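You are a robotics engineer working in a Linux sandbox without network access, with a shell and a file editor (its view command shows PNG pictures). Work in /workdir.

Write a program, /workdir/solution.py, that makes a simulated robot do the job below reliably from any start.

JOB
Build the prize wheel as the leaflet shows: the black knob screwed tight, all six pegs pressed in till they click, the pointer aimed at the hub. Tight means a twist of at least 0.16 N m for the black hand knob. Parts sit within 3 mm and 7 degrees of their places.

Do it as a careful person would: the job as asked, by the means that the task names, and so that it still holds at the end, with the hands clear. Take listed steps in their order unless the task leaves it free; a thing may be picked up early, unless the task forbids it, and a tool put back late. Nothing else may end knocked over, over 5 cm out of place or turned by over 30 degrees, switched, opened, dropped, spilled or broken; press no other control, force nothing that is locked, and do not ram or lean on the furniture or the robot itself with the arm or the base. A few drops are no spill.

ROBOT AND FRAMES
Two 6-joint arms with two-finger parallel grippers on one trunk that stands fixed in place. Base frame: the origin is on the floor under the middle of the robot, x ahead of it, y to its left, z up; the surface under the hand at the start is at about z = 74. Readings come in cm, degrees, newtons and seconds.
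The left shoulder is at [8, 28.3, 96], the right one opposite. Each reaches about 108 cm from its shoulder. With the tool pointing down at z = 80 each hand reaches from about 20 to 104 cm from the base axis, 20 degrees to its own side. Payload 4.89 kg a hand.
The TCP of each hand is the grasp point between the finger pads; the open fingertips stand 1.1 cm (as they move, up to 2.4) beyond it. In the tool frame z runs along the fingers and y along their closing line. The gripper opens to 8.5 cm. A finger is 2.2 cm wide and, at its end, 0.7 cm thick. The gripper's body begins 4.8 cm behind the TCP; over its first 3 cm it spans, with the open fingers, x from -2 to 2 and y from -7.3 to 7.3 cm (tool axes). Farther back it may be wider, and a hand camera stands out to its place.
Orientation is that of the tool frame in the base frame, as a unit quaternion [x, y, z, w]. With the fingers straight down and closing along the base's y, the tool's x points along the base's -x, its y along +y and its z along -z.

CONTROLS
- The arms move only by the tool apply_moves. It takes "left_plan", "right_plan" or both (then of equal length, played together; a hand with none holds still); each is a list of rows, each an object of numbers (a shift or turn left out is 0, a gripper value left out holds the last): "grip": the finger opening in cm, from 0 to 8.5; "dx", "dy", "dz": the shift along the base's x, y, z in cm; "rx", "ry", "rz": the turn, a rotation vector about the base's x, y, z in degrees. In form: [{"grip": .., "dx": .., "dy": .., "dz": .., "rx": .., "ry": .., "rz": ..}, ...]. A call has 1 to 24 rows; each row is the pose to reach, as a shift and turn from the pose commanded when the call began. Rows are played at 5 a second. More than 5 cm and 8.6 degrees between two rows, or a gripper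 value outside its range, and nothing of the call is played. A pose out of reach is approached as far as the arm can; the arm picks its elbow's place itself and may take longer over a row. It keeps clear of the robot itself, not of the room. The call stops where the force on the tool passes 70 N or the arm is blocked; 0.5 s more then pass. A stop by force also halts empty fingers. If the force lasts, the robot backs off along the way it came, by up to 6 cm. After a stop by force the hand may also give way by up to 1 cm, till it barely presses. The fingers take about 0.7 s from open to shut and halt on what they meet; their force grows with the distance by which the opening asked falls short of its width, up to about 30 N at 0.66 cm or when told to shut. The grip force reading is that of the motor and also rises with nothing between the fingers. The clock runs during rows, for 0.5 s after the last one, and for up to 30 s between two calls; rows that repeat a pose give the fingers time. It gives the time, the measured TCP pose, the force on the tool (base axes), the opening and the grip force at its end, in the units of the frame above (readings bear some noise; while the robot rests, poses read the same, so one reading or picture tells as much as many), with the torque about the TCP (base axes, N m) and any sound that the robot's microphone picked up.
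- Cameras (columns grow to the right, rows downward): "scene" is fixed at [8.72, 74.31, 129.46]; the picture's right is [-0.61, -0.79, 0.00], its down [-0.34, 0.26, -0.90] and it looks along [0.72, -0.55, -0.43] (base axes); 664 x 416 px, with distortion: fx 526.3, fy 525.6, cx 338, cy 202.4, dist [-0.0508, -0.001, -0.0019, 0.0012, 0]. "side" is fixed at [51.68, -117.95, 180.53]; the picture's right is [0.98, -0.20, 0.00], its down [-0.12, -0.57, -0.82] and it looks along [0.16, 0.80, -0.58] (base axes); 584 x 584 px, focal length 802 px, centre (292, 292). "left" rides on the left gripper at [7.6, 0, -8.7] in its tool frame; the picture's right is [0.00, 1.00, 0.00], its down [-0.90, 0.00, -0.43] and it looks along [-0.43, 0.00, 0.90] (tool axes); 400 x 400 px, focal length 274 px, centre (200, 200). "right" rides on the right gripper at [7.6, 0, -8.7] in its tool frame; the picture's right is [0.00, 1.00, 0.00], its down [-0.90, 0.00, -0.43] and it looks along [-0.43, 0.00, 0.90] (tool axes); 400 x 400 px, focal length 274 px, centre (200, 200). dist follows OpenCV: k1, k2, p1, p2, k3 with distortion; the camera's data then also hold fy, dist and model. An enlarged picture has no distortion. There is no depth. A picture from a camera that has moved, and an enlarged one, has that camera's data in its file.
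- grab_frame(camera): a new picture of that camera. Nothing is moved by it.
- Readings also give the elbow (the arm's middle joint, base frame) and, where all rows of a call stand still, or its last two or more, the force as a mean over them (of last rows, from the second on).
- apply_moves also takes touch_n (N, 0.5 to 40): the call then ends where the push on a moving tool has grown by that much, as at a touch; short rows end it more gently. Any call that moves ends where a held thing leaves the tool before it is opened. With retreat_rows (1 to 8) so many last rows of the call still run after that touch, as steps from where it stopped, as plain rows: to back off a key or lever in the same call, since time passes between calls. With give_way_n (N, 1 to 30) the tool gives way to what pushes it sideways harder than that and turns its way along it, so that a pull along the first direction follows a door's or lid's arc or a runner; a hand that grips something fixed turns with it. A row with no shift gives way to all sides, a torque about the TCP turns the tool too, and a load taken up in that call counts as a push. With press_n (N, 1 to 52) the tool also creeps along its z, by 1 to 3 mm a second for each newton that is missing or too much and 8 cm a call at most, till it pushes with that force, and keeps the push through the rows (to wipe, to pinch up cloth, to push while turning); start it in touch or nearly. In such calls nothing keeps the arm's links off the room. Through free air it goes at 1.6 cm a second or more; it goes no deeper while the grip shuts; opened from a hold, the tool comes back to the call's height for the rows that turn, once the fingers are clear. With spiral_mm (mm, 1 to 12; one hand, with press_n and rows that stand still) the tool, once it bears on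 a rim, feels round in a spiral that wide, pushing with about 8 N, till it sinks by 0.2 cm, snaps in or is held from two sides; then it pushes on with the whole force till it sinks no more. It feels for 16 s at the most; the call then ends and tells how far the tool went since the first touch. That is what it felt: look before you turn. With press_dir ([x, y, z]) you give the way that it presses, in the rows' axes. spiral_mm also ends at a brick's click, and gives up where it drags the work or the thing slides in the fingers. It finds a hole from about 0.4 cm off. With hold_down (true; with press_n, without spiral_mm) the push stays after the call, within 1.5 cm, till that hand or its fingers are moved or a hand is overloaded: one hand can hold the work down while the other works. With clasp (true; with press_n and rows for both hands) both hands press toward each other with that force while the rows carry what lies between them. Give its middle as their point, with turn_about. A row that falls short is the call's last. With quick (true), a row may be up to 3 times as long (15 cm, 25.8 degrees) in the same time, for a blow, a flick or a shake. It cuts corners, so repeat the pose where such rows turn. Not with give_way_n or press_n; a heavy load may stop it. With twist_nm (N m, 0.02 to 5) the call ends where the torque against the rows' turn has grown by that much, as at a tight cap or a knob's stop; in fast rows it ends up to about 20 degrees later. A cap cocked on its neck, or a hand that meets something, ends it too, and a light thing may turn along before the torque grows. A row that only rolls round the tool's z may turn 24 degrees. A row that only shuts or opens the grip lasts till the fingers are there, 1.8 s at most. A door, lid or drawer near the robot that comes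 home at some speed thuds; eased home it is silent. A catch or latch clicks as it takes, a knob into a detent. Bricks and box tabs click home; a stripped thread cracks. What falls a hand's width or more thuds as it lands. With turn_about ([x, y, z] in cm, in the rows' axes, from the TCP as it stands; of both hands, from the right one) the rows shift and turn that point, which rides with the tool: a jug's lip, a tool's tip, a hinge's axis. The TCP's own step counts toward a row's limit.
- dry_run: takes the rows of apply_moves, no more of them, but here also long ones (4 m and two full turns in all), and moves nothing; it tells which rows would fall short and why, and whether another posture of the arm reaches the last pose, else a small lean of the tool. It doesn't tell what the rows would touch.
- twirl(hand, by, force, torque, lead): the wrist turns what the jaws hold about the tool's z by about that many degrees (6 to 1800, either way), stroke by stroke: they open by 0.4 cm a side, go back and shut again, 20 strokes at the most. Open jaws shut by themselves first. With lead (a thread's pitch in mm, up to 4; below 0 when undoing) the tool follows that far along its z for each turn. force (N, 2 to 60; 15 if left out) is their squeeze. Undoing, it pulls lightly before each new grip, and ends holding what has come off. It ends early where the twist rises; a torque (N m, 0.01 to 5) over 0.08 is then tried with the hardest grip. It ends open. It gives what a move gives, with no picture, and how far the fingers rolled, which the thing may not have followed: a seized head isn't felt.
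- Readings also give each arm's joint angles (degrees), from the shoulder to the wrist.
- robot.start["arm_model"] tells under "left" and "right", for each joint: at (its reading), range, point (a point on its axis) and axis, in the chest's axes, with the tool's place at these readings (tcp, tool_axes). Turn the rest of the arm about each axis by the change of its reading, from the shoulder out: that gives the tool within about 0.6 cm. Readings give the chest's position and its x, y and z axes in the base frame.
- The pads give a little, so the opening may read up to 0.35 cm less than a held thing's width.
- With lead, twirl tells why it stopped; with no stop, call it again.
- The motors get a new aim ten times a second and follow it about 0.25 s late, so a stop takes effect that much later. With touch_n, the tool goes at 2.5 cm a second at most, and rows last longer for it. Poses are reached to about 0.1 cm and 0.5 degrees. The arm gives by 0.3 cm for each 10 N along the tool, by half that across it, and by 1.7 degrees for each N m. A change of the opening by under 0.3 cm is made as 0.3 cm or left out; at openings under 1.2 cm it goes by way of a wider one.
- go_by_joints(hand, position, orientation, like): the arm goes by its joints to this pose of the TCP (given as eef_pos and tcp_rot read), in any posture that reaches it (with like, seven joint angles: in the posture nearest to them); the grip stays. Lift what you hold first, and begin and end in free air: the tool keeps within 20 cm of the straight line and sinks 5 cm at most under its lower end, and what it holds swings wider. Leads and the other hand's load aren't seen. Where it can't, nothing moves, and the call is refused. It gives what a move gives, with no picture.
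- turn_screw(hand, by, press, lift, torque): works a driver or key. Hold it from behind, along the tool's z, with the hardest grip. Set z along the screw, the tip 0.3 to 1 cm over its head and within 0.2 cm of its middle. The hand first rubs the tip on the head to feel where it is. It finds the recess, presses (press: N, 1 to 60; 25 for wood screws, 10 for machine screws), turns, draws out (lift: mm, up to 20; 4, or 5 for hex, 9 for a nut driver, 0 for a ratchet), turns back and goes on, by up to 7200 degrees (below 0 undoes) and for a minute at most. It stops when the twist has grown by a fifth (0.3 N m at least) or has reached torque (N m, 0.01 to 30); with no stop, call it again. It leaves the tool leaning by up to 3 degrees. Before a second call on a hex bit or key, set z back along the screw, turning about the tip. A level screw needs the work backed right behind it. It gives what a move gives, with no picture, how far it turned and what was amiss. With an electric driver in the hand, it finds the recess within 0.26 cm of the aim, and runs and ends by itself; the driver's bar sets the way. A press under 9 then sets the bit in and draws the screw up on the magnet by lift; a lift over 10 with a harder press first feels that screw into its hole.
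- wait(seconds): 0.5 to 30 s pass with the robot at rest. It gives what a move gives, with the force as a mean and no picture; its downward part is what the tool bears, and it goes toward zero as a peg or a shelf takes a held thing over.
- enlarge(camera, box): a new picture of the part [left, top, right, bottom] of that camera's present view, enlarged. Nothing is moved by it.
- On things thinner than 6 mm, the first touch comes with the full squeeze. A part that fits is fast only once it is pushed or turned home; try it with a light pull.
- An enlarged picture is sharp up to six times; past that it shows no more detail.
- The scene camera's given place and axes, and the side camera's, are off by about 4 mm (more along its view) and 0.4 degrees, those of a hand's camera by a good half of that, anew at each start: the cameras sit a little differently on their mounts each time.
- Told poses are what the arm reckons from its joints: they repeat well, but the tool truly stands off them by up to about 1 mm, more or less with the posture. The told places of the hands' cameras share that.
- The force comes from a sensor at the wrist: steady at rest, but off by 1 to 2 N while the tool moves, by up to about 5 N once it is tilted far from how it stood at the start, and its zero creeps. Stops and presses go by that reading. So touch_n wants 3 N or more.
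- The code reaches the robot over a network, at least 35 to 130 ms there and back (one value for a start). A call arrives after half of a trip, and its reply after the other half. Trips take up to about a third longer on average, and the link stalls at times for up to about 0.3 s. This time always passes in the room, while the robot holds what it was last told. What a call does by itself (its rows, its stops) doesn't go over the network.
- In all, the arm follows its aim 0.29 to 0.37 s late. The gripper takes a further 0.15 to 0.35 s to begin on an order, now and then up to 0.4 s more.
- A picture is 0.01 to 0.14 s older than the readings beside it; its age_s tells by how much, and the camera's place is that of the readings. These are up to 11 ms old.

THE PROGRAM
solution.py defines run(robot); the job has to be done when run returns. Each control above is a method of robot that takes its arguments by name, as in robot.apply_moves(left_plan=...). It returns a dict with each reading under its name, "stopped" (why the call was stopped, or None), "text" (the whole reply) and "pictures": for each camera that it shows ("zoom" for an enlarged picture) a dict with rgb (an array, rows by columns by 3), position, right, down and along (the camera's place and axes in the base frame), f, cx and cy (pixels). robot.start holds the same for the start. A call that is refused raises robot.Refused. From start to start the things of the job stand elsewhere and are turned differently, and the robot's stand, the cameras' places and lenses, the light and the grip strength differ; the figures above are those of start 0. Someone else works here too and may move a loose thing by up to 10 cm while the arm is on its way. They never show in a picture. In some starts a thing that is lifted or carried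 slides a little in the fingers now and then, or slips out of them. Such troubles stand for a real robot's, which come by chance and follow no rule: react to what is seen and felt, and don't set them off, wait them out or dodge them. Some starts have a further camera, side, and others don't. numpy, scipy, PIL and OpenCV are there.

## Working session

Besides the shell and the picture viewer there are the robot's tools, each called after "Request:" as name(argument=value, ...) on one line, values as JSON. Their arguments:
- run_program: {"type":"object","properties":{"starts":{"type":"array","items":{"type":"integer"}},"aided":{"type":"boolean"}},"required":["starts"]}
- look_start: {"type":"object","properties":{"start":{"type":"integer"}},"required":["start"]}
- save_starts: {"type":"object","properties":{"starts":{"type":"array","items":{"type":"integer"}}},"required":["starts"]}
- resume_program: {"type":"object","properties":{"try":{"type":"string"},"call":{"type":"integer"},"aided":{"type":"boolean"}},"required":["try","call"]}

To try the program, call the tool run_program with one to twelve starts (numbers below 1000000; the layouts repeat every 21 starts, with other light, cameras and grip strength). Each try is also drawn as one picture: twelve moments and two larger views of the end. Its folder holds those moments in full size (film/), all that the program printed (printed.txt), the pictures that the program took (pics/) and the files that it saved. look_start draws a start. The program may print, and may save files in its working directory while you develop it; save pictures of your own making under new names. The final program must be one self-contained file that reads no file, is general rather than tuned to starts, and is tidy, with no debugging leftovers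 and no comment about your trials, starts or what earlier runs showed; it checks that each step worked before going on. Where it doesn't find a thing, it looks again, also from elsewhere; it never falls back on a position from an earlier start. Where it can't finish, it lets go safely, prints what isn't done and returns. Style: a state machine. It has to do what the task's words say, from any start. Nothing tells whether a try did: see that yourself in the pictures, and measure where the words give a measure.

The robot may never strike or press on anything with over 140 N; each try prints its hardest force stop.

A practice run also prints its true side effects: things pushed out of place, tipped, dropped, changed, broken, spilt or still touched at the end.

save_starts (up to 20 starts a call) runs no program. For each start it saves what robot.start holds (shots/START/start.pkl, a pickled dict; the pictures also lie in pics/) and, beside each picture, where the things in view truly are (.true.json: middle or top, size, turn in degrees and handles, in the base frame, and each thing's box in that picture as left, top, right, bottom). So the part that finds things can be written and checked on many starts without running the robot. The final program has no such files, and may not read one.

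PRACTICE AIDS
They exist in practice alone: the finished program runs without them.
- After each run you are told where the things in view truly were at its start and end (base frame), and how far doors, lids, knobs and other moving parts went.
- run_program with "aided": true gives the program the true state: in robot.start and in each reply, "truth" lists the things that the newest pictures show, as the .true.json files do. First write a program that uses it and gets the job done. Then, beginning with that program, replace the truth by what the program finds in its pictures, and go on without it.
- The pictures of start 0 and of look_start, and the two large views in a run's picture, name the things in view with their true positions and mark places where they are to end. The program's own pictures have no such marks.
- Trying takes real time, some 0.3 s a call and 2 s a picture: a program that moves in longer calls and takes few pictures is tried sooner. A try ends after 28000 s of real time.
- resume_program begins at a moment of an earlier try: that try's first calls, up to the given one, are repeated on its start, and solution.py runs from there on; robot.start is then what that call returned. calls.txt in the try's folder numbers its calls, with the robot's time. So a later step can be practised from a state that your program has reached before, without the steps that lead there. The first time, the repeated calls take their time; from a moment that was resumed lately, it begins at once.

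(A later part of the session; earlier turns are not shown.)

```bash
cd /workdir; ls -R src dev | head -60; cat src/1_geometry.py; cat src/2_kit.py
```

```text
dev:
a.png
all.txt
b.png
base.py
m0.png
m1.png
m2.png
m3.png
mont.py
reach.py
sheet.py
t1.py
t2.py
t3.py
t4.py
t5.py
t6.py
vis.py

src:
1_geometry.py
2_kit.py
3_vision.py
4_arm.py
"""Builds the prize wheel: disc, wheel, washer, knob, six pegs, post and pointer, in the leaflet's order.

Parts are found with the hand cameras by fitting their outlines, carried by whichever hand
reaches both ends, and set in by touch. Lengths are in cm, angles in degrees, poses are 4 x 4
matrices in the base frame. A part's origin is the middle of the face that it sits on.
"""
import itertools
import math
from dataclasses import dataclass

import cv2
import numpy as np
from numpy.linalg import inv, norm
from scipy import ndimage, signal
from scipy.optimize import least_squares
from scipy.spatial.transform import Rotation


# ---------------------------------------------------------------------------- geometry

def frame(xyz=(0, 0, 0), yaw=0.0, pitch=0.0):
    """The pose at xyz that is turned about z by yaw, then about its own y by pitch."""
    cy, sy = math.cos(math.radians(yaw)), math.sin(math.radians(yaw))
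    cp, sp = math.cos(math.radians(pitch)), math.sin(math.radians(pitch))
    return np.array([[cy * cp, -sy, cy * sp, xyz[0]],
                     [sy * cp, cy, sy * sp, xyz[1]],
                     [-sp, 0.0, cp, xyz[2]],
                     [0.0, 0.0, 0.0, 1.0]])


def posed(xyz, axes):
    pose = frame(xyz)
    pose[:3, :3] = axes
    return pose


def nudge(xyz, rotvec):
    return posed(xyz, Rotation.from_rotvec(rotvec, degrees=True).as_matrix())


def raised(pose, dz):
    return frame((0, 0, dz)) @ pose


def tool_at(xyz, yaw=0.0, lean=0.0):
    """A tool pose with a level closing line; the fingers lean from straight down toward the heading yaw."""
    return frame(xyz, yaw, 180.0 - lean)


def apply(pose, points):
    return np.asarray(points, float) @ pose[:3, :3].T + pose[:3, 3]


def wrap(angle, period=360.0):
    return (angle + period / 2) % period - period / 2


def heading(vector):
    return math.degrees(math.atan2(vector[1], vector[0]))


def direction(angle):
    return np.array([math.cos(math.radians(angle)), math.sin(math.radians(angle)), 0.0])


def yaw_of(pose):
    return wrap(heading(pose[:3, 1]) - 90)


def lean_of(tool):
    return math.degrees(math.atan2(tool[:3, 2] @ direction(yaw_of(tool)), -tool[2, 2]))


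def tilt_of(pose):
    return math.degrees(math.acos(np.clip(pose[2, 2], -1, 1)))


def apart(a, b):
    """The level distance between two poses."""
    return norm(a[:2, 3] - b[:2, 3])


def ramp(value, low, high):
    return np.clip((value - low) / (high - low), 0, 1)


def lathe(*profile, at=(0, 0), sides=48):
    """The corners of a convex turned body, given as (radius, height) pairs."""
    a = np.arange(sides) * 2 * np.pi / sides
    return np.vstack([np.c_[at[0] + r * np.cos(a), at[1] + r * np.sin(a), np.full(sides, z)] for r, z in profile])


def prism(corners, *heights):
    return np.array([(x, y, z) for z in heights for x, y in corners], float)


def block(*profile, at=(0, 0)):
    """The corners of a convex square body, given as (side, height) pairs."""
    return np.array([(at[0] + i * side / 2, at[1] + j * side / 2, z)
                     for side, z in profile for i in (-1, 1) for j in (-1, 1)], float)


def star(*heights):
    """The knob's six-lobed head as convex pieces; a hollow lies toward x."""
    rim = [direction(a)[:2] * (1.657 - 0.131 * math.cos(math.radians(6 * a))) for a in np.arange(0, 367.5, 7.5)]
    return [prism([-0.2 * rim[i + 1], *rim[i:i + 3]], *heights) for i in range(0, 48, 2)]


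# ---------------------------------------------------------------------------- the kit

def tint(view, red, blue, red_spread, blue_spread):
    """How well each pixel matches a hue, from 0 to 1. Hues are log ratios against the table's green."""
    return np.exp(-0.5 * (((view.red - red) / red_spread) ** 2 + ((view.blue - blue) / blue_spread) ** 2))


def cloth(view):
    return tint(view, 0.0, 0.0, 0.10, 0.14)


def white(view):
    return tint(view, 0.21, 0.12, 0.09, 0.11) * ramp(view.light, -0.9, -0.4)


def bright(view):
    return white(view) * ramp(view.light, -0.2, 0.2)


def black(view):
    return tint(view, 0.22, 0.17, 0.11, 0.11)


def dull_black(view):
    return ramp(view.red + view.blue, 0.1, 0.3) * ramp(-np.abs(view.red - view.blue), -0.3, -0.15) * ramp(-view.light, -0.1, 0.2)


def dark(view):
    return ramp(np.median(view.light) - view.light, 0.35, 1.1)


def walnut(view):
    return ramp(view.red, 0.15, 0.4) * ramp(-view.red, -0.95, -0.75) * ramp(view.blue, -0.55, -0.35) * ramp(-view.blue, -0.2, -0.05)


def birch(view):
    return tint(view, 0.35, -0.05, 0.07, 0.09) * ramp(view.light, -0.4, -0.1)


def beech(view):
    return tint(view, 0.62, -0.47, 0.13, 0.2)


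def brass(view):
    return ramp(-view.blue, 0.35, 0.8) * ramp(view.red, 0.1, 0.3) * ramp(-view.red, -1.1, -0.85)


def scarlet(view):
    return ramp(view.red, 0.6, 1.1) * ramp(-np.abs(view.blue), -0.6, -0.35)


def painted(view):
    """The wheel's face with its white rim, against the table, the base or its own dark side."""
    return np.maximum(bright(view), ramp(np.hypot(view.red - 0.3, view.blue), 0.45, 0.7) * ramp(view.light, -0.5, -0.1))


SECTOR_HUES = ((0.64, 0.91), (-0.42, 0.70), (-0.54, -0.49), (0.35, -1.10), (0.76, -0.82), (1.37, 0.03))

TABLE = 74.0                # a first guess; each arm measures the height for itself
PEG_TRAY, PARTS_TRAY = 1.55, 2.05
BASE_TOP, AXLE_TOP, SOCKET = 2.0, 7.2, 11.2
WHEEL_SEAT, WHEEL_FACE, HUB_TOP, KNOB_SEAT, POST_SHOULDER = 2.8, 3.8, 5.6, 6.2, 4.6
HOLE_RING = 7.4
THREAD_PITCH = 1.25         # mm


@dataclass(frozen=True, eq=False)
class Kind:
    name: str
    solid: list             # convex pieces of the whole body
    marks: list             # (pieces, colour): the outlines by which it is located
    blob: object = None     # the colour by which it is first noticed
    width: float = 0.0      # between the pads
    tips: float = 0.0       # height of the fingertips over its origin when held
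    grips: tuple = ()       # headings in its own frame at which the pads lie flat; none for a round one
    period: float = 0.0     # the least turn that brings it onto itself; 0 for a round one
    max_lean: float = 0.0
    tray: float = 0.0       # height of its tray
    stroke: float = 0.0     # the way from first touch to its seat

    @property
    def points(self):
        return np.vstack(self.solid)

    @property
    def radius(self):
        return norm(self.points[:, :2], axis=1).max()

    @property
    def top(self):
        return self.points[:, 2].max()

    @property
    def bottom(self):
        return self.points[:, 2].min()


def _base():
    def slab(*heights):
        return [np.vstack([lathe(*((9.98, z) for z in heights), sides=96),
                           lathe(*((2.72, z) for z in heights), at=(10.99, 0))])]
    return Kind('base', slab(0, BASE_TOP) + [lathe((0.6, BASE_TOP), (0.6, AXLE_TOP))], [(slab(BASE_TOP), walnut)])


def _disc():
    body = [lathe((2.6, 0), (2.6, 0.8))]
    return Kind('disc', body, [(body, white)], bright, width=5.2, tips=0.12, max_lean=15, stroke=AXLE_TOP - BASE_TOP)


def _wheel():
    hub = [lathe((1.667, 1.0), (1.667, 2.7), (1.567, 2.8))]
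    holes = [lathe((0.3, 1.0), at=HOLE_RING * direction(a), sides=16) for a in range(0, 360, 60)]
    marks = [([lathe((8.81, 1.0), sides=96)], painted), (holes, dark), (hub, beech)]
    return Kind('wheel', [lathe((8.8, 0), (8.8, 1.0), sides=96)] + hub, marks, width=3.31, tips=1.2, period=360,
                max_lean=15, stroke=AXLE_TOP - WHEEL_SEAT)


def _washer():
    body = [lathe((1.4, 0), (1.4, 0.5))]
    return Kind('washer', body, [(body, brass)], brass, width=2.8, tips=0.07, max_lean=15, tray=PARTS_TRAY,
                stroke=AXLE_TOP - HUB_TOP)


def _knob():
    body = star(1.2, 2.38) + [lathe((1.0, 0), (1.0, 1.2)), lathe((1.5, 2.38), (0.8, 2.6))]
    return Kind('knob', body, [(star(2.38), black)], dull_black, width=3.5, tips=1.1, grips=tuple(range(30, 360, 60)),
                period=60, max_lean=20, stroke=AXLE_TOP - KNOB_SEAT)


def _peg():
    body = [lathe((0.655, 0), (0.655, 1.81), (0.57, 2.05), (0.37, 2.2), sides=32)]
    pin = [lathe((0.3, 0), (0.3, -0.75), (0.18, -0.9), sides=16)]
    return Kind('peg', body + pin, [(body, white)], bright, width=1.3, tips=0.25, max_lean=30, tray=PEG_TRAY, stroke=0.9)


def _post():
    body = [block((2.0, 0), (2.0, 2.52)), block((1.1, 2.52), (1.1, 3.6), (0.72, 3.8))]
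    tenon = [block((1.4, 0), (1.4, -1.22), (1.1, -1.4))]
    return Kind('post', body + tenon, [(body, beech)], beech, width=2.0, tips=0.4, grips=(0, 90, 180, 270), period=90,
                max_lean=30, tray=PARTS_TRAY, stroke=1.4)


def _pointer():
    """The tip lies toward -x."""
    head = [(-2.92, 0), (-1.11, 1.4), (-1.11, -1.4)]
    halves = [[(-1.4, 1.1 * s), (2.2, 1.1 * s), (1.71, 0), (-1.4, -1.1 * s)] for s in (1, -1)]
    body = [prism(corners, 0, 1.0) for corners in [head] + halves]
    return Kind('pointer', body, [(body, scarlet)], scarlet, width=2.2, tips=0.1, grips=(0, 180), period=360,
                max_lean=20, tray=PARTS_TRAY, stroke=1.2)


BASE, DISC, WHEEL, WASHER, KNOB = _base(), _disc(), _wheel(), _washer(), _knob()
PEG, POST, POINTER = _peg(), _post(), _pointer()
PEG_HOLE = [([lathe((0.307, 0), sides=24)], dark)]
POST_HOLE = [([block((1.425, 0))], dark)]
```

```bash
cd /workdir; cat src/3_vision.py; cat src/4_arm.py
```

```text
# ---------------------------------------------------------------------------- seeing

def table_colour(rgb):
    """The table's mean colour in a picture, or None if too little of it shows."""
    soft = cv2.blur(rgb.astype(np.float32), (5, 5))
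    r, g, b = soft.transpose(2, 0, 1)
    green = (g > 1.08 * r) & (g < 1.5 * r) & (g > 1.02 * b) & (g < 1.45 * b) & (g > 30)
    return np.median(soft[green], axis=0) if green.mean() > 0.08 else None


class View:
    """A hand camera's picture, split into hue and lightness, with the poses of camera and tool."""

    def __init__(self, picture, colour, tool, mount):
        self.tool, self.eye = tool, tool @ mount
        self.focal, self.centre = picture['f'], np.array([picture['cx'], picture['cy']])
        soft = (cv2.GaussianBlur(picture['rgb'].astype(np.float32), (0, 0), 1.0) + 4) / (np.float32(colour) + 4)
        self.red = np.log(soft[..., 0] / soft[..., 1])
        self.blue = np.log(soft[..., 2] / soft[..., 1])
        self.light = np.log(soft.max(axis=2))
        self.hidden = np.zeros(self.light.shape, np.uint8)
        self.maps = {}

    def map(self, colour):
        if colour not in self.maps:
            self.maps[colour] = np.float32(colour(self))
        return self.maps[colour]

    def pixels(self, in_camera):
        return in_camera[..., :2] / np.maximum(in_camera[..., 2:], 0.5) * self.focal + self.centre

    def project(self, points):
        return self.pixels(apply(inv(self.eye), points))

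    def onto(self, pixel, z):
        """The point at height z that a pixel shows."""
        ray = self.eye[:3, :3] @ np.r_[(pixel - self.centre) / self.focal, 1.0]
        return self.eye[:3, 3] + ray * (z - self.eye[2, 3]) / min(ray[2], -1e-3)

    def scale(self, point):
        """Pixels for each cm at a point."""
        return self.focal / max(apply(inv(self.eye), point)[2], 1.0)

    def cover(self, pieces, pose):
        """The pixels that a body covers."""
        mask = np.zeros_like(self.hidden)
        for piece in pieces:
            hull = cv2.convexHull(np.float32(self.project(apply(pose, piece))))
            cv2.fillConvexPoly(mask, np.int32(np.round((hull - 0.5) * 16)), 1, shift=4)
        return mask

    def hide(self, pieces, pose):
        self.hidden |= cv2.dilate(self.cover(pieces, pose), np.ones((7, 7), np.uint8))

    def shows(self, points):
        px = self.project(points)
        return ((px > 2) & (px < np.array(self.light.shape[::-1]) - 2)).all(axis=-1) & (sample(self.hidden, px) < 0.1)

    def at(self, colour, points):
        return sample(self.map(colour), self.project(points))

    def floor_plan(self, z, cell=0.4, span=36.0):
        """A grid of points at height z round what the camera looks at; x runs down the rows."""
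        middle = self.onto(np.array(self.light.shape[::-1]) / 2, z)
        steps = np.arange(-span, span, cell)
        x, y = np.meshgrid(middle[0] + steps, middle[1] + steps, indexing='ij')
        return np.stack([x, y, np.full_like(x, z)], axis=-1)


def sample(image, px):
    px = np.asarray(px, np.float32)
    if px.size == 0:
        return np.zeros(px.shape[:-1])
    grid = px.reshape(len(px) if px.ndim > 1 else 1, -1, 2) - 0.5
    values = cv2.remap(np.float32(image), grid, None, cv2.INTER_LINEAR, borderMode=cv2.BORDER_REPLICATE)
    return values.reshape(px.shape[:-1])


@dataclass
class Trace:
    """Points of a body's outline and where a picture shows the edge at each of them."""
    view: View
    points: np.ndarray
    edges: np.ndarray
    normals: np.ndarray
    weights: np.ndarray

    def gaps(self, in_camera):
        return ((self.view.pixels(apply(in_camera, self.points)) - self.edges) * self.normals).sum(axis=1)


def outline(view, pieces, in_camera, spacing=4.0):
    """Points along a body's visible silhouette, with their pixels and outward normals."""
    points, normals = [], []
    for piece in pieces:
        px = view.pixels(apply(in_camera, piece))
        start = cv2.convexHull(np.float32(px), returnPoints=False).ravel()
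        end = np.roll(start, -1)
        side = px[end] - px[start]
        length = norm(side, axis=1) + 1e-9
        way = np.r_[0, np.cumsum(length)]
        count = int(np.clip(way[-1] / spacing, 12, 300))
        along = (np.arange(count) + 0.5) * way[-1] / count
        i = np.searchsorted(way, along) - 1
        share = ((along - way[i]) / length[i])[:, None]
        points.append(piece[start[i]] * (1 - share) + piece[end[i]] * share)
        normals.append(np.c_[side[i, 1], -side[i, 0]] / length[i, None])
    points, normals = np.vstack(points), np.vstack(normals)
    px = view.pixels(apply(in_camera, points))
    pose = view.eye @ in_camera
    keep = view.shows(apply(pose, points)) & (sample(view.cover(pieces, pose), px + 2 * normals) < 0.3)
    return points[keep], px[keep], normals[keep]


def trace(view, pieces, colour, in_camera, reach):
    """Seeks, up to reach pixels across the outline, where the colour ends."""
    points, px, normals = outline(view, pieces, in_camera)
    across = np.arange(-reach - 3, reach + 4.0)
    profile = sample(view.map(colour), px[:, None] + across[:, None] * normals[:, None])
    fall = sum(k * profile[:, i:i + 2 * reach + 1] for i, k in enumerate((0.25, 0.4, 0.35, 0, -0.35, -0.4, -0.25)))
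    rows = np.arange(len(px))
    best = np.argmax(fall * (1 - 0.3 * (across[3:-3] / reach) ** 2), axis=1)
    peak = np.clip(best, 1, 2 * reach - 1)
    before, at, after = fall[rows, peak - 1], fall[rows, peak], fall[rows, peak + 1]
    offset = peak - reach + np.clip(0.5 * (before - after) / np.minimum(before - 2 * at + after, -1e-6), -1, 1)
    return Trace(view, points, px + offset[:, None] * normals, normals, ramp(fall[rows, best], 0.08, 0.35))


def solve(traces, place, values, spread, softness=1.0):
    """The values that lay the outlines on their edges; place(values, view) is the body's pose in a camera."""
    def residuals(v):
        return np.concatenate([t.gaps(place(v, t.view)) * t.weights for t in traces] + [v / spread])
    return least_squares(residuals, values, loss='cauchy', f_scale=softness, x_scale=np.minimum(spread, 1), max_nfev=15).x


def fit(marks, views, place, spread, reach=12, values=None):
    """Fits outlines from coarse to fine. Returns the values and the share of the outline that lies on an edge."""
    spread = np.array(spread, float)
    values = np.zeros(len(spread)) if values is None else values
    for px in (reach, max(reach * 2 // 3, 4), max(reach // 3, 3), 3):
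        traces = [trace(v, pieces, colour, place(values, v), px) for v in views for pieces, colour in marks]
        values = solve(traces, place, values, spread, max(1.0, px / 4))
    hits = np.concatenate([(np.abs(t.gaps(place(values, t.view))) < 2) * t.weights for t in traces])
    return values, hits.sum() / max(len(hits), 20)


def refine(marks, views, pose, slack=0.3, rise=0.0, tilt=0.0, turn=30.0):
    """Corrects a pose that is off by up to slack; it may also rise, tilt and turn by about as much as given."""
    def moved(v):
        return frame(pose[:3, 3]) @ nudge(v[:3], v[3:]) @ posed((0, 0, 0), pose[:3, :3])
    reach = int(np.clip(slack * max(v.scale(pose[:3, 3]) for v in views), 4, 45))
    spread = np.maximum([5, 5, rise, tilt, tilt, turn], 1e-4)
    values, quality = fit(marks, views, lambda v, view: inv(view.eye) @ moved(v), spread, reach)
    return moved(values), quality


def blobs(view, colour):
    """The solid patches of a colour, as masks."""
    mask = (view.map(colour) > 0.45) & (view.hidden == 0)
    mask = cv2.morphologyEx(np.uint8(mask), cv2.MORPH_OPEN, np.ones((3, 3), np.uint8))
    labels, count = ndimage.label(ndimage.binary_fill_holes(mask))
    sizes = np.bincount(labels.ravel())
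    return [np.uint8(labels == i) for i in range(1, count + 1) if sizes[i] >= 20]


def centroid(mask):
    m = cv2.moments(mask, binaryImage=True)
    return np.array([m['m10'], m['m01']]) / max(m['m00'], 1) + 0.5


def ground(view, mask):
    """What a patch lies on, judged by the colours round it: cloth, birch, walnut, painted or None."""
    gap = int(2 + 0.08 * math.sqrt(mask.sum()))
    distance = cv2.distanceTransform(1 - mask, cv2.DIST_L2, 3)
    ring = (distance > gap) & (distance < 2.5 * gap) & (view.hidden == 0)
    if not ring.any():
        return None
    share = {c: (view.map(c)[ring] > 0.3).mean() for c in (cloth, birch, walnut, painted)}
    share[walnut] -= share[birch]
    best = max(share, key=share.get)
    return best if share[best] > 0.3 else None


def overlay(view, mask, pieces, pose):
    """Slides a body at its height onto a patch. Returns its pose and how well the two cover each other."""
    z = apply(pose, np.vstack(pieces))[:, 2].mean()
    target = view.onto(centroid(mask), z)
    pose = frame((*(target - pose[:3, 3])[:2], 0)) @ pose
    pose = frame(target - view.onto(centroid(view.cover(pieces, pose)), z)) @ pose
    cover = view.cover(pieces, pose) & (1 - view.hidden)
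    return pose, (cover & mask).sum() / max((cover | mask).sum(), 1)


def spot_small(kind, view, table):
    """The likely poses of a small part in a view, with their scores, best first."""
    pieces = kind.marks[0][0]
    found = []
    for mask in blobs(view, kind.blob):
        level = {cloth: 0.0, birch: kind.tray, walnut: BASE_TOP, painted: WHEEL_FACE}.get(ground(view, mask))
        if level is None:
            continue
        pose, score = overlay(view, mask, pieces, frame((0, 0, table + level)))
        if score > 0.3 and kind.period:
            turns = np.arange(0, kind.period, 10)
            pose, score = max((overlay(view, mask, pieces, pose @ frame(yaw=a)) for a in turns), key=lambda o: o[1])
        if score > 0.55:
            found.append((pose, score))
    return sorted(found, key=lambda o: -o[1])


def spot_wheel(view, z):
    """The wheel with its underside at height z, by the order of its colours round the hub."""
    grid = view.floor_plan(z + 1.0)
    px, seen = view.project(grid), view.shows(grid)
    phases = sum(sample(tint(view, red, blue, 0.22, 0.28), px) * np.exp(-1j * math.radians(30 + 60 * k))
                 for k, (red, blue) in enumerate(SECTOR_HUES))
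    steps = np.arange(-21, 22) * 0.4
    offsets = steps[:, None] + 1j * steps[None, :]
    kernel = np.exp(1j * np.angle(offsets)) * (np.abs(offsets) > 2.5) * (np.abs(offsets) < 8.3)
    match = signal.fftconvolve(phases * seen, kernel[::-1, ::-1], mode='same') / np.abs(kernel).sum()
    best = np.unravel_index(np.abs(match).argmax(), match.shape)
    if abs(match[best]) < 0.28:
        return []
    return [(frame((*grid[best][:2], z), math.degrees(np.angle(match[best]))), abs(match[best]))]


def spot_base(view, table):
    """The base, as a drop shape of walnut or of the wheel's colours with the table round it."""
    grid = view.floor_plan(table + BASE_TOP)
    wood = np.maximum(view.at(walnut, grid) * (1 - view.at(birch, grid)), view.at(painted, grid))
    signs = np.float32((wood - view.at(cloth, grid)) * view.shows(grid))
    green = np.float32(view.at(cloth, grid) * view.shows(grid))
    best = (None, 0.0)
    for yaw in range(0, 360, 10):
        corners = apply(frame(yaw=yaw), BASE.solid[0])[:, 1::-1] / 0.4 + 42
        inside = cv2.fillConvexPoly(np.zeros((85, 85), np.float32), cv2.convexHull(np.int32(np.round(corners))), 1)
        border = cv2.dilate(inside, np.ones((7, 7), np.uint8)) - inside
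        match = np.minimum(cv2.filter2D(signs, -1, inside / inside.sum()), 1.3 * cv2.filter2D(green, -1, border / border.sum()))
        match += cv2.filter2D(signs, -1, inside / inside.sum()) + cv2.filter2D(green, -1, border / border.sum())
        i = np.unravel_index(match.argmax(), match.shape)
        if match[i] / 3 > best[1]:
            best = (frame((*grid[i][:2], table), yaw), match[i] / 3)
    return [best] if best[1] > 0.5 else []


# ---------------------------------------------------------------------------- the arms

WIDE = 8.5
MOUNT = posed((7.57, 0, -8.65), np.array([[0, 1, 0], [-0.9026, 0, -0.4305], [-0.4305, 0, 0.9026]]).T)


def tip_length(opening):
    """How far the fingertips stand beyond the TCP."""
    return float(np.interp(opening, (0, 1.3, 2.5, 4.0, 5.5, 7.0, 8.5), (2.36, 2.39, 2.35, 2.2, 1.96, 1.58, 1.06)))


def hand_pieces(opening):
    """The fingers, their links and the palm, as convex pieces in the tool frame."""
    tip, half = tip_length(opening), opening / 2

    def box(*layers):
        return np.array([(i * x, y, z) for x, inner, outer, z in layers for i in (-1, 1) for y in (inner, outer)])
    finger = [box((0.85, half, half + 0.7, tip), (1.1, half, half + 0.7, tip - 0.4), (1.1, half, half + 0.7, tip - 3.8)),
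              box((0.8, half + 0.7, half + 1.0, tip - 0.65), (0.8, half + 0.7, half + 1.45, tip - 1.1),
                  (1.3, half + 0.5, half + 1.45, tip - 3.6)),
              box((1.6, half + 0.1, half + 2.6, tip - 3.6), (2.0, 0.7 + 0.3 * half, 6.4 + 0.22 * half, -6.5))]
    return finger + [piece * (1, -1, 1) for piece in finger] + [box((2.0, -3.0, 3.0, -4.8), (2.0, -3.0, 3.0, -6.5))]
```

```bash
cd /workdir; cat dev/base.py; cat dev/t6.py; cat dev/reach.py; cat dev/sheet.py; head -40 dev/all.txt
```

```text
import numpy as np, pickle, time
from scipy.spatial.transform import Rotation as Rot
DOWN = Rot.from_quat([0,1,0,0])
def orient(yaw=0, tilt=0):
    return Rot.from_euler('z',yaw,degrees=True)*Rot.from_euler('y',-tilt,degrees=True)*DOWN
class Hand:
    def __init__(s, robot, name):
        s.robot=robot; s.name=name; s.r=robot.start
    @property
    def pos(s): return np.array(s.r[s.name+'_eef_pos'])
    @property
    def rot(s): return Rot.from_quat(s.r[s.name+'_tcp_rot'])
    @property
    def force(s): return np.array(s.r[s.name+'_wrist_force'])
    def show(s,tag=''):
        r=s.r;n=s.name
        print(tag,'t',r['time_s'],'pos',r[n+'_eef_pos'],'rot',r[n+'_tcp_rot'],'F',r[n+'_wrist_force'],'T',r[n+'_torque'],'open',r[n+'_opening'],r[n+'_finger_force'],'stop',(r['stopped'] or '')[:110],
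              [l for l in r['text'].split('\n') if not l.startswith(('left_','right_','chest','time_s','left joints','right joints','stopped in'))])
    def rows(s,rows,**kw):
        s.r=s.robot.apply_moves(**{s.name+'_plan':rows},**kw); return s.r
    def go(s,pos=None,rot=None,grip=None,step=3.0,hold=1,**kw):
        d=np.zeros(3) if pos is None else np.array(pos,float)-s.pos
        w=np.zeros(3) if rot is None else (rot*s.rot.inv()).as_rotvec(degrees=True)
        n=int(max(1,np.ceil(np.linalg.norm(d)/step),np.ceil(np.linalg.norm(w)/8)))
        done=0
        while done<n:
            k=min(22,n-done); rows=[]
            for i in list(range(1,k+1))+([k]*hold if done+k==n else []):
                row=dict(zip(('dx','dy','dz','rx','ry','rz'),map(float,np.r_[d,w]*i/n)))
                if grip is not None: row['grip']=grip
                rows.append(row)
            s.rows(rows,**kw); done+=k
            if s.r['stopped']: break
        return s.r
    def grip(s,w): return s.rows([{'grip':w}])
    def frame(s): return s.robot.grab_frame(camera=s.name)
    def zoom(s,p,size):
        c=s.rot.apply([7.6,0,-8.7])+s.pos
        v=s.rot.inv().apply(np.array(p)-c)
        dz=v@[-.43,0,.903]; u=200+274.3*v[1]/dz; w=200+274.3*(v@[-.903,0,-.43])/dz
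        h=max(34,274.3*size/dz/2); h=min(h,199); u=np.clip(u,h,400-h); w=np.clip(w,h,400-h)
        return s.robot.enlarge(camera=s.name,box=[int(u-h),int(w-h),int(u+h),int(w+h)])
def truth(r,name): return [t for t in r['truth'] if name in t['name']] if isinstance(r['truth'],list) else [t for t in r['truth']['things'] if name in t['name']]

def tip(w): return float(np.interp(w,[0,1.3,2.5,4,5.5,7,8.5],[2.35,2.39,2.35,2.2,1.96,1.58,1.06]))
import pickle, json, time, sys
exec(''.join(open('/workdir/src/'+f).read() for f in ('1_geometry.py','2_kit.py','3_vision.py','4_arm.py')))
np.set_printoptions(precision=1,suppress=True,linewidth=200)
N={'base':BASE,'disc':DISC,'rainbow':WHEEL,'washer':WASHER,'knob':KNOB,'peg':PEG,'post':POST,'red pointer':POINTER}
for i in range(20):
    s=pickle.load(open(f'/workdir/shots/{i}/start.pkl','rb'))
    T={}
    for c in s['pictures']:
        for t in json.load(open(f'/workdir/shots/{i}/pics/000_{c}.true.json'))['things']: T[(t['name'],tuple(t['centre']))]=t
    for h in ('left','right'):
        p=s['pictures'][h]; eye=posed(p['position'],np.c_[p['right'],p['down'],p['along']])
        v=View(p,table_colour(p['rgb']),eye@inv(MOUNT),MOUNT); v.hide(hand_pieces(8.5),v.tool)
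        o=[]; t0=time.time()
        for n,k in N.items():
            f=spot_base(v,74) if k is BASE else spot_wheel(v,74) if k is WHEEL else spot_small(k,v,74)
            tr=[t for t in T.values() if n in t['name']]
            for pose,sc in f:
                c=apply(pose,[1.88 if k is BASE else -.36 if k is POINTER else 0,0,0])
                t=min(tr,key=lambda t:norm(c[:2]-t['centre'][:2])); d=norm(c[:2]-t['centre'][:2])
                o.append('%s%s %.2f/%.1f%s'%('!!' if d>2 else '',k.name[:3],sc,d,'/%d'%wrap(yaw_of(pose)-t['yaw'],k.period or 360) if k.period or k is BASE else ''))
            for t in tr:
                c=np.array(t['centre'])
                if v.shows(c+np.array([[2,2,0],[-2,2,0],[2,-2,0],[-2,-2,0]])).all() and not any(norm(pose[:2,3]-c[:2])<3.5 for pose,_ in f): o.append('MISS-'+k.name)
        print(i,h[0],'%.1fs'%(time.time()-t0),' '.join(o))
import pickle, json, numpy as np
from scipy.spatial.transform import Rotation as Rot
s=pickle.load(open('/workdir/shots/0/start.pkl','rb'))
m=s['arm_model']['left']
P=np.array(m['point']);A=np.array(m['axis'])
def perp(v,a): return np.linalg.norm(v-(v@a)*a)
print('upper',perp(P[3]-P[1],A[1]),'fore',perp(P[4]-P[3],A[1]),'lateral',(P[6]-P[0])@A[1],'d5',(P[6]-P[4])@A[5],'d6',P[6][2]-m['tcp'][2], P[5][2]-m['tcp'][2])
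def things(i):
    T={}
    for c in ['scene','left','right','side']:
        for t in json.load(open(f'/workdir/shots/{i}/pics/000_{c}.true.json'))['things']:
            T[(t['name'],tuple(t['centre']))]=t
    return list(T.values())
def d(p): return '%3.0f/%3.0f'%(np.hypot(p[0]-6,p[1]-42),np.hypot(p[0]-6,p[1]+42))
print('   axle    socket  washer  post    pointer farpeg  nearpeg knob    disc    wheel')
for i in range(20):
    T=things(i); g=lambda n:[t for t in T if n in t['name']]
    b=g('base')[0]; u=np.array([np.cos(np.radians(b['yaw'])),np.sin(np.radians(b['yaw']))]); ax=np.array(b['centre'][:2])-1.9*u
    pg=sorted(g('peg'),key=lambda t:np.hypot(t['centre'][0]-6,t['centre'][1]-42))
    print('%2d'%i,d(ax),d(ax+11.4*u),d(g('washer')[0]['centre']),d(g('post')[0]['centre']),d(g('red pointer')[0]['centre']),d(pg[-1]['centre']),d(pg[0]['centre']),d(g('knob')[0]['centre']),d(g('disc')[0]['centre']),d(g('rainbow')[0]['centre']),ax.round(1),b['yaw'])
import sys,glob,os,numpy as np,cv2
from PIL import Image
def sheet(fs,out,cols=4,size=400,gain=1.0):
    ims=[]
    for f in fs:
        im=np.array(Image.open(f).convert('RGB'))
        sc=size/max(im.shape[:2]); im=cv2.resize(im,(int(im.shape[1]*sc),int(im.shape[0]*sc)),interpolation=cv2.INTER_AREA if sc<1 else cv2.INTER_CUBIC)
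        if gain!=1: im=(255*(im/255.)**(1/gain)).astype(np.uint8)
        im=np.pad(im,((0,size-im.shape[0]),(0,size-im.shape[1]),(0,0)))
        cv2.putText(im,os.path.basename(f)[:-4],(3,14),0,.45,(255,255,0),1); ims.append(im)
    while len(ims)%cols: ims.append(np.zeros((size,size,3),np.uint8))
    Image.fromarray(np.vstack([np.hstack(ims[i:i+cols]) for i in range(0,len(ims),cols)])).save(out)
if __name__=='__main__':
    # sheet.py glob from to cols size gain
    fs=sorted(glob.glob(sys.argv[1])); a=sys.argv[2:]+[None]*5
    fs=fs[int(a[0] or 0):int(a[1] or 999)]
    sheet(fs,'/workdir/dev/a.png',int(a[2] or 4),int(a[3] or 400),float(a[4] or 1)); print(len(fs))
== 0 ['scene', 'right', 'left', 'side'] [62.15, 36.74, 103.97] [67.11, -18.49, 103.72] [-0.01, -0.01, 96.0] [0.0, 1.0, 0.0, 0.0] [0.0, 1.0, 0.0, 0.0]
    black hand knob [68.5, 12.1, 75.3] [3.5, 3.5, 2.6] -141.0 [74.0, 76.6]
    gold ball finial [68.5, 67.0, 75.1] [2.3, 2.3, 2.2] -90.0 [74.0, 76.2]
    rainbow wheel [85.4, 54.4, 75.4] [17.6, 17.6, 2.8] 4.0 [74.0, 76.8]
    red pointer [88.1, -6.5, 76.6] [5.1, 2.8, 1.0] 0.0 [76.1, 77.1]
    square pointer post [88.5, -1.3, 77.3] [2.0, 2.0, 5.2] -90.0 [74.7, 79.9]
    thick brass washer [88.5, -11.5, 76.3] [2.8, 2.8, 0.5] -90.0 [76.1, 76.6]
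    walnut wheel base [86.4, 18.4, 77.6] [23.8, 20.0, 7.2] -108.0 [74.0, 81.2]
    white bearing disc [66.5, 35.2, 74.4] [5.2, 5.2, 0.8] 145.0 [74.0, 74.8]
    white wheel peg [71.2, -12.6, 76.2] [1.3, 1.3, 3.1] -90.0 [74.7, 77.8]
    white wheel peg [71.2, -8.0, 76.2] [1.3, 1.3, 3.1] -90.0 [74.7, 77.8]
    white wheel peg [71.2, -3.4, 76.2] [1.3, 1.3, 3.1] -90.0 [74.7, 77.8]
    white wheel peg [75.8, -12.6, 76.2] [1.3, 1.3, 3.1] -90.0 [74.7, 77.8]
    white wheel peg [75.8, -8.0, 76.2] [1.3, 1.3, 3.1] -90.0 [74.7, 77.8]
    white wheel peg [75.8, -3.4, 76.2] [1.3, 1.3, 3.1] -90.0 [74.7, 77.8]
== 1 ['scene', 'right', 'left', 'side'] [55.32, 23.52, 99.79] [52.53, -19.54, 102.62] [-0.0, -0.0, 96.01] [-0.001, 1.0, 0.003, -0.002] [-0.001, 1.0, 0.0, 0.001]
    black hand knob [60.9, 3.1, 75.3] [3.5, 3.5, 2.6] -146.0 [74.0, 76.6]
    rainbow wheel [90.7, 37.7, 75.4] [17.6, 17.6, 2.8] -95.0 [74.0, 76.8]
    red pointer [88.9, -12.0, 76.6] [5.1, 2.8, 1.0] 3.0 [76.1, 77.1]
    square pointer post [88.5, -6.3, 77.3] [2.0, 2.0, 5.2] -90.0 [74.7, 79.9]
    thick brass washer [88.5, -16.5, 76.3] [2.8, 2.8, 0.5] -90.0 [76.1, 76.6]
    walnut wheel base [82.0, 11.5, 77.6] [23.8, 20.0, 7.2] -93.0 [74.0, 81.2]
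    white bearing disc [68.7, 34.3, 74.4] [5.2, 5.2, 0.8] 69.0 [74.0, 74.8]
    white wheel peg [71.2, -17.6, 76.2] [1.3, 1.3, 3.1] -90.0 [74.7, 77.8]
    white wheel peg [71.2, -13.0, 76.2] [1.3, 1.3, 3.1] -90.0 [74.7, 77.8]
    white wheel peg [71.2, -8.4, 76.2] [1.3, 1.3, 3.1] -90.0 [74.7, 77.8]
    white wheel peg [75.8, -17.6, 76.2] [1.3, 1.3, 3.1] -90.0 [74.7, 77.8]
    white wheel peg [75.8, -13.0, 76.2] [1.3, 1.3, 3.1] -90.0 [74.7, 77.8]
    white wheel peg [75.8, -8.4, 76.2] [1.3, 1.3, 3.1] -90.0 [74.7, 77.8]
== 2 ['scene', 'right', 'left', 'side'] [62.46, 34.88, 105.52] [56.99, -20.9, 103.55] [0.01, -0.01, 96.0] [-0.001, 1.0, 0.0, -0.001] [0.0, 1.0, 0.0, 0.0]
    black hand knob [68.3, 15.3, 75.3] [3.5, 3.5, 2.6] -150.0 [74.0, 76.6]
    rainbow wheel [88.1, 45.7, 75.4] [17.6, 17.6, 2.8] 171.0 [74.0, 76.8]
    red pointer [88.5, -5.6, 76.6] [5.1, 2.8, 1.0] -4.0 [76.1, 77.1]
    square pointer post [88.5, -1.3, 77.3] [2.0, 2.0, 5.2] -90.0 [74.7, 79.9]
    thick brass washer [88.5, -11.5, 76.3] [2.8, 2.8, 0.5] -90.0 [76.1, 76.6]
    walnut wheel base [86.5, 15.8, 77.6] [23.8, 20.0, 7.2] -176.0 [74.0, 81.2]
    white bearing disc [73.4, 36.7, 74.4] [5.2, 5.2, 0.8] 16.0 [74.0, 74.8]
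    white wheel peg [71.2, -12.6, 76.2] [1.3, 1.3, 3.1] -90.0 [74.7, 77.8]
    white wheel peg [71.2, -8.0, 76.2] [1.3, 1.3, 3.1] -90.0 [74.7, 77.8]
    white wheel peg [71.2, -3.4, 76.2] [1.3, 1.3, 3.1] -90.0 [74.7, 77.8]
```

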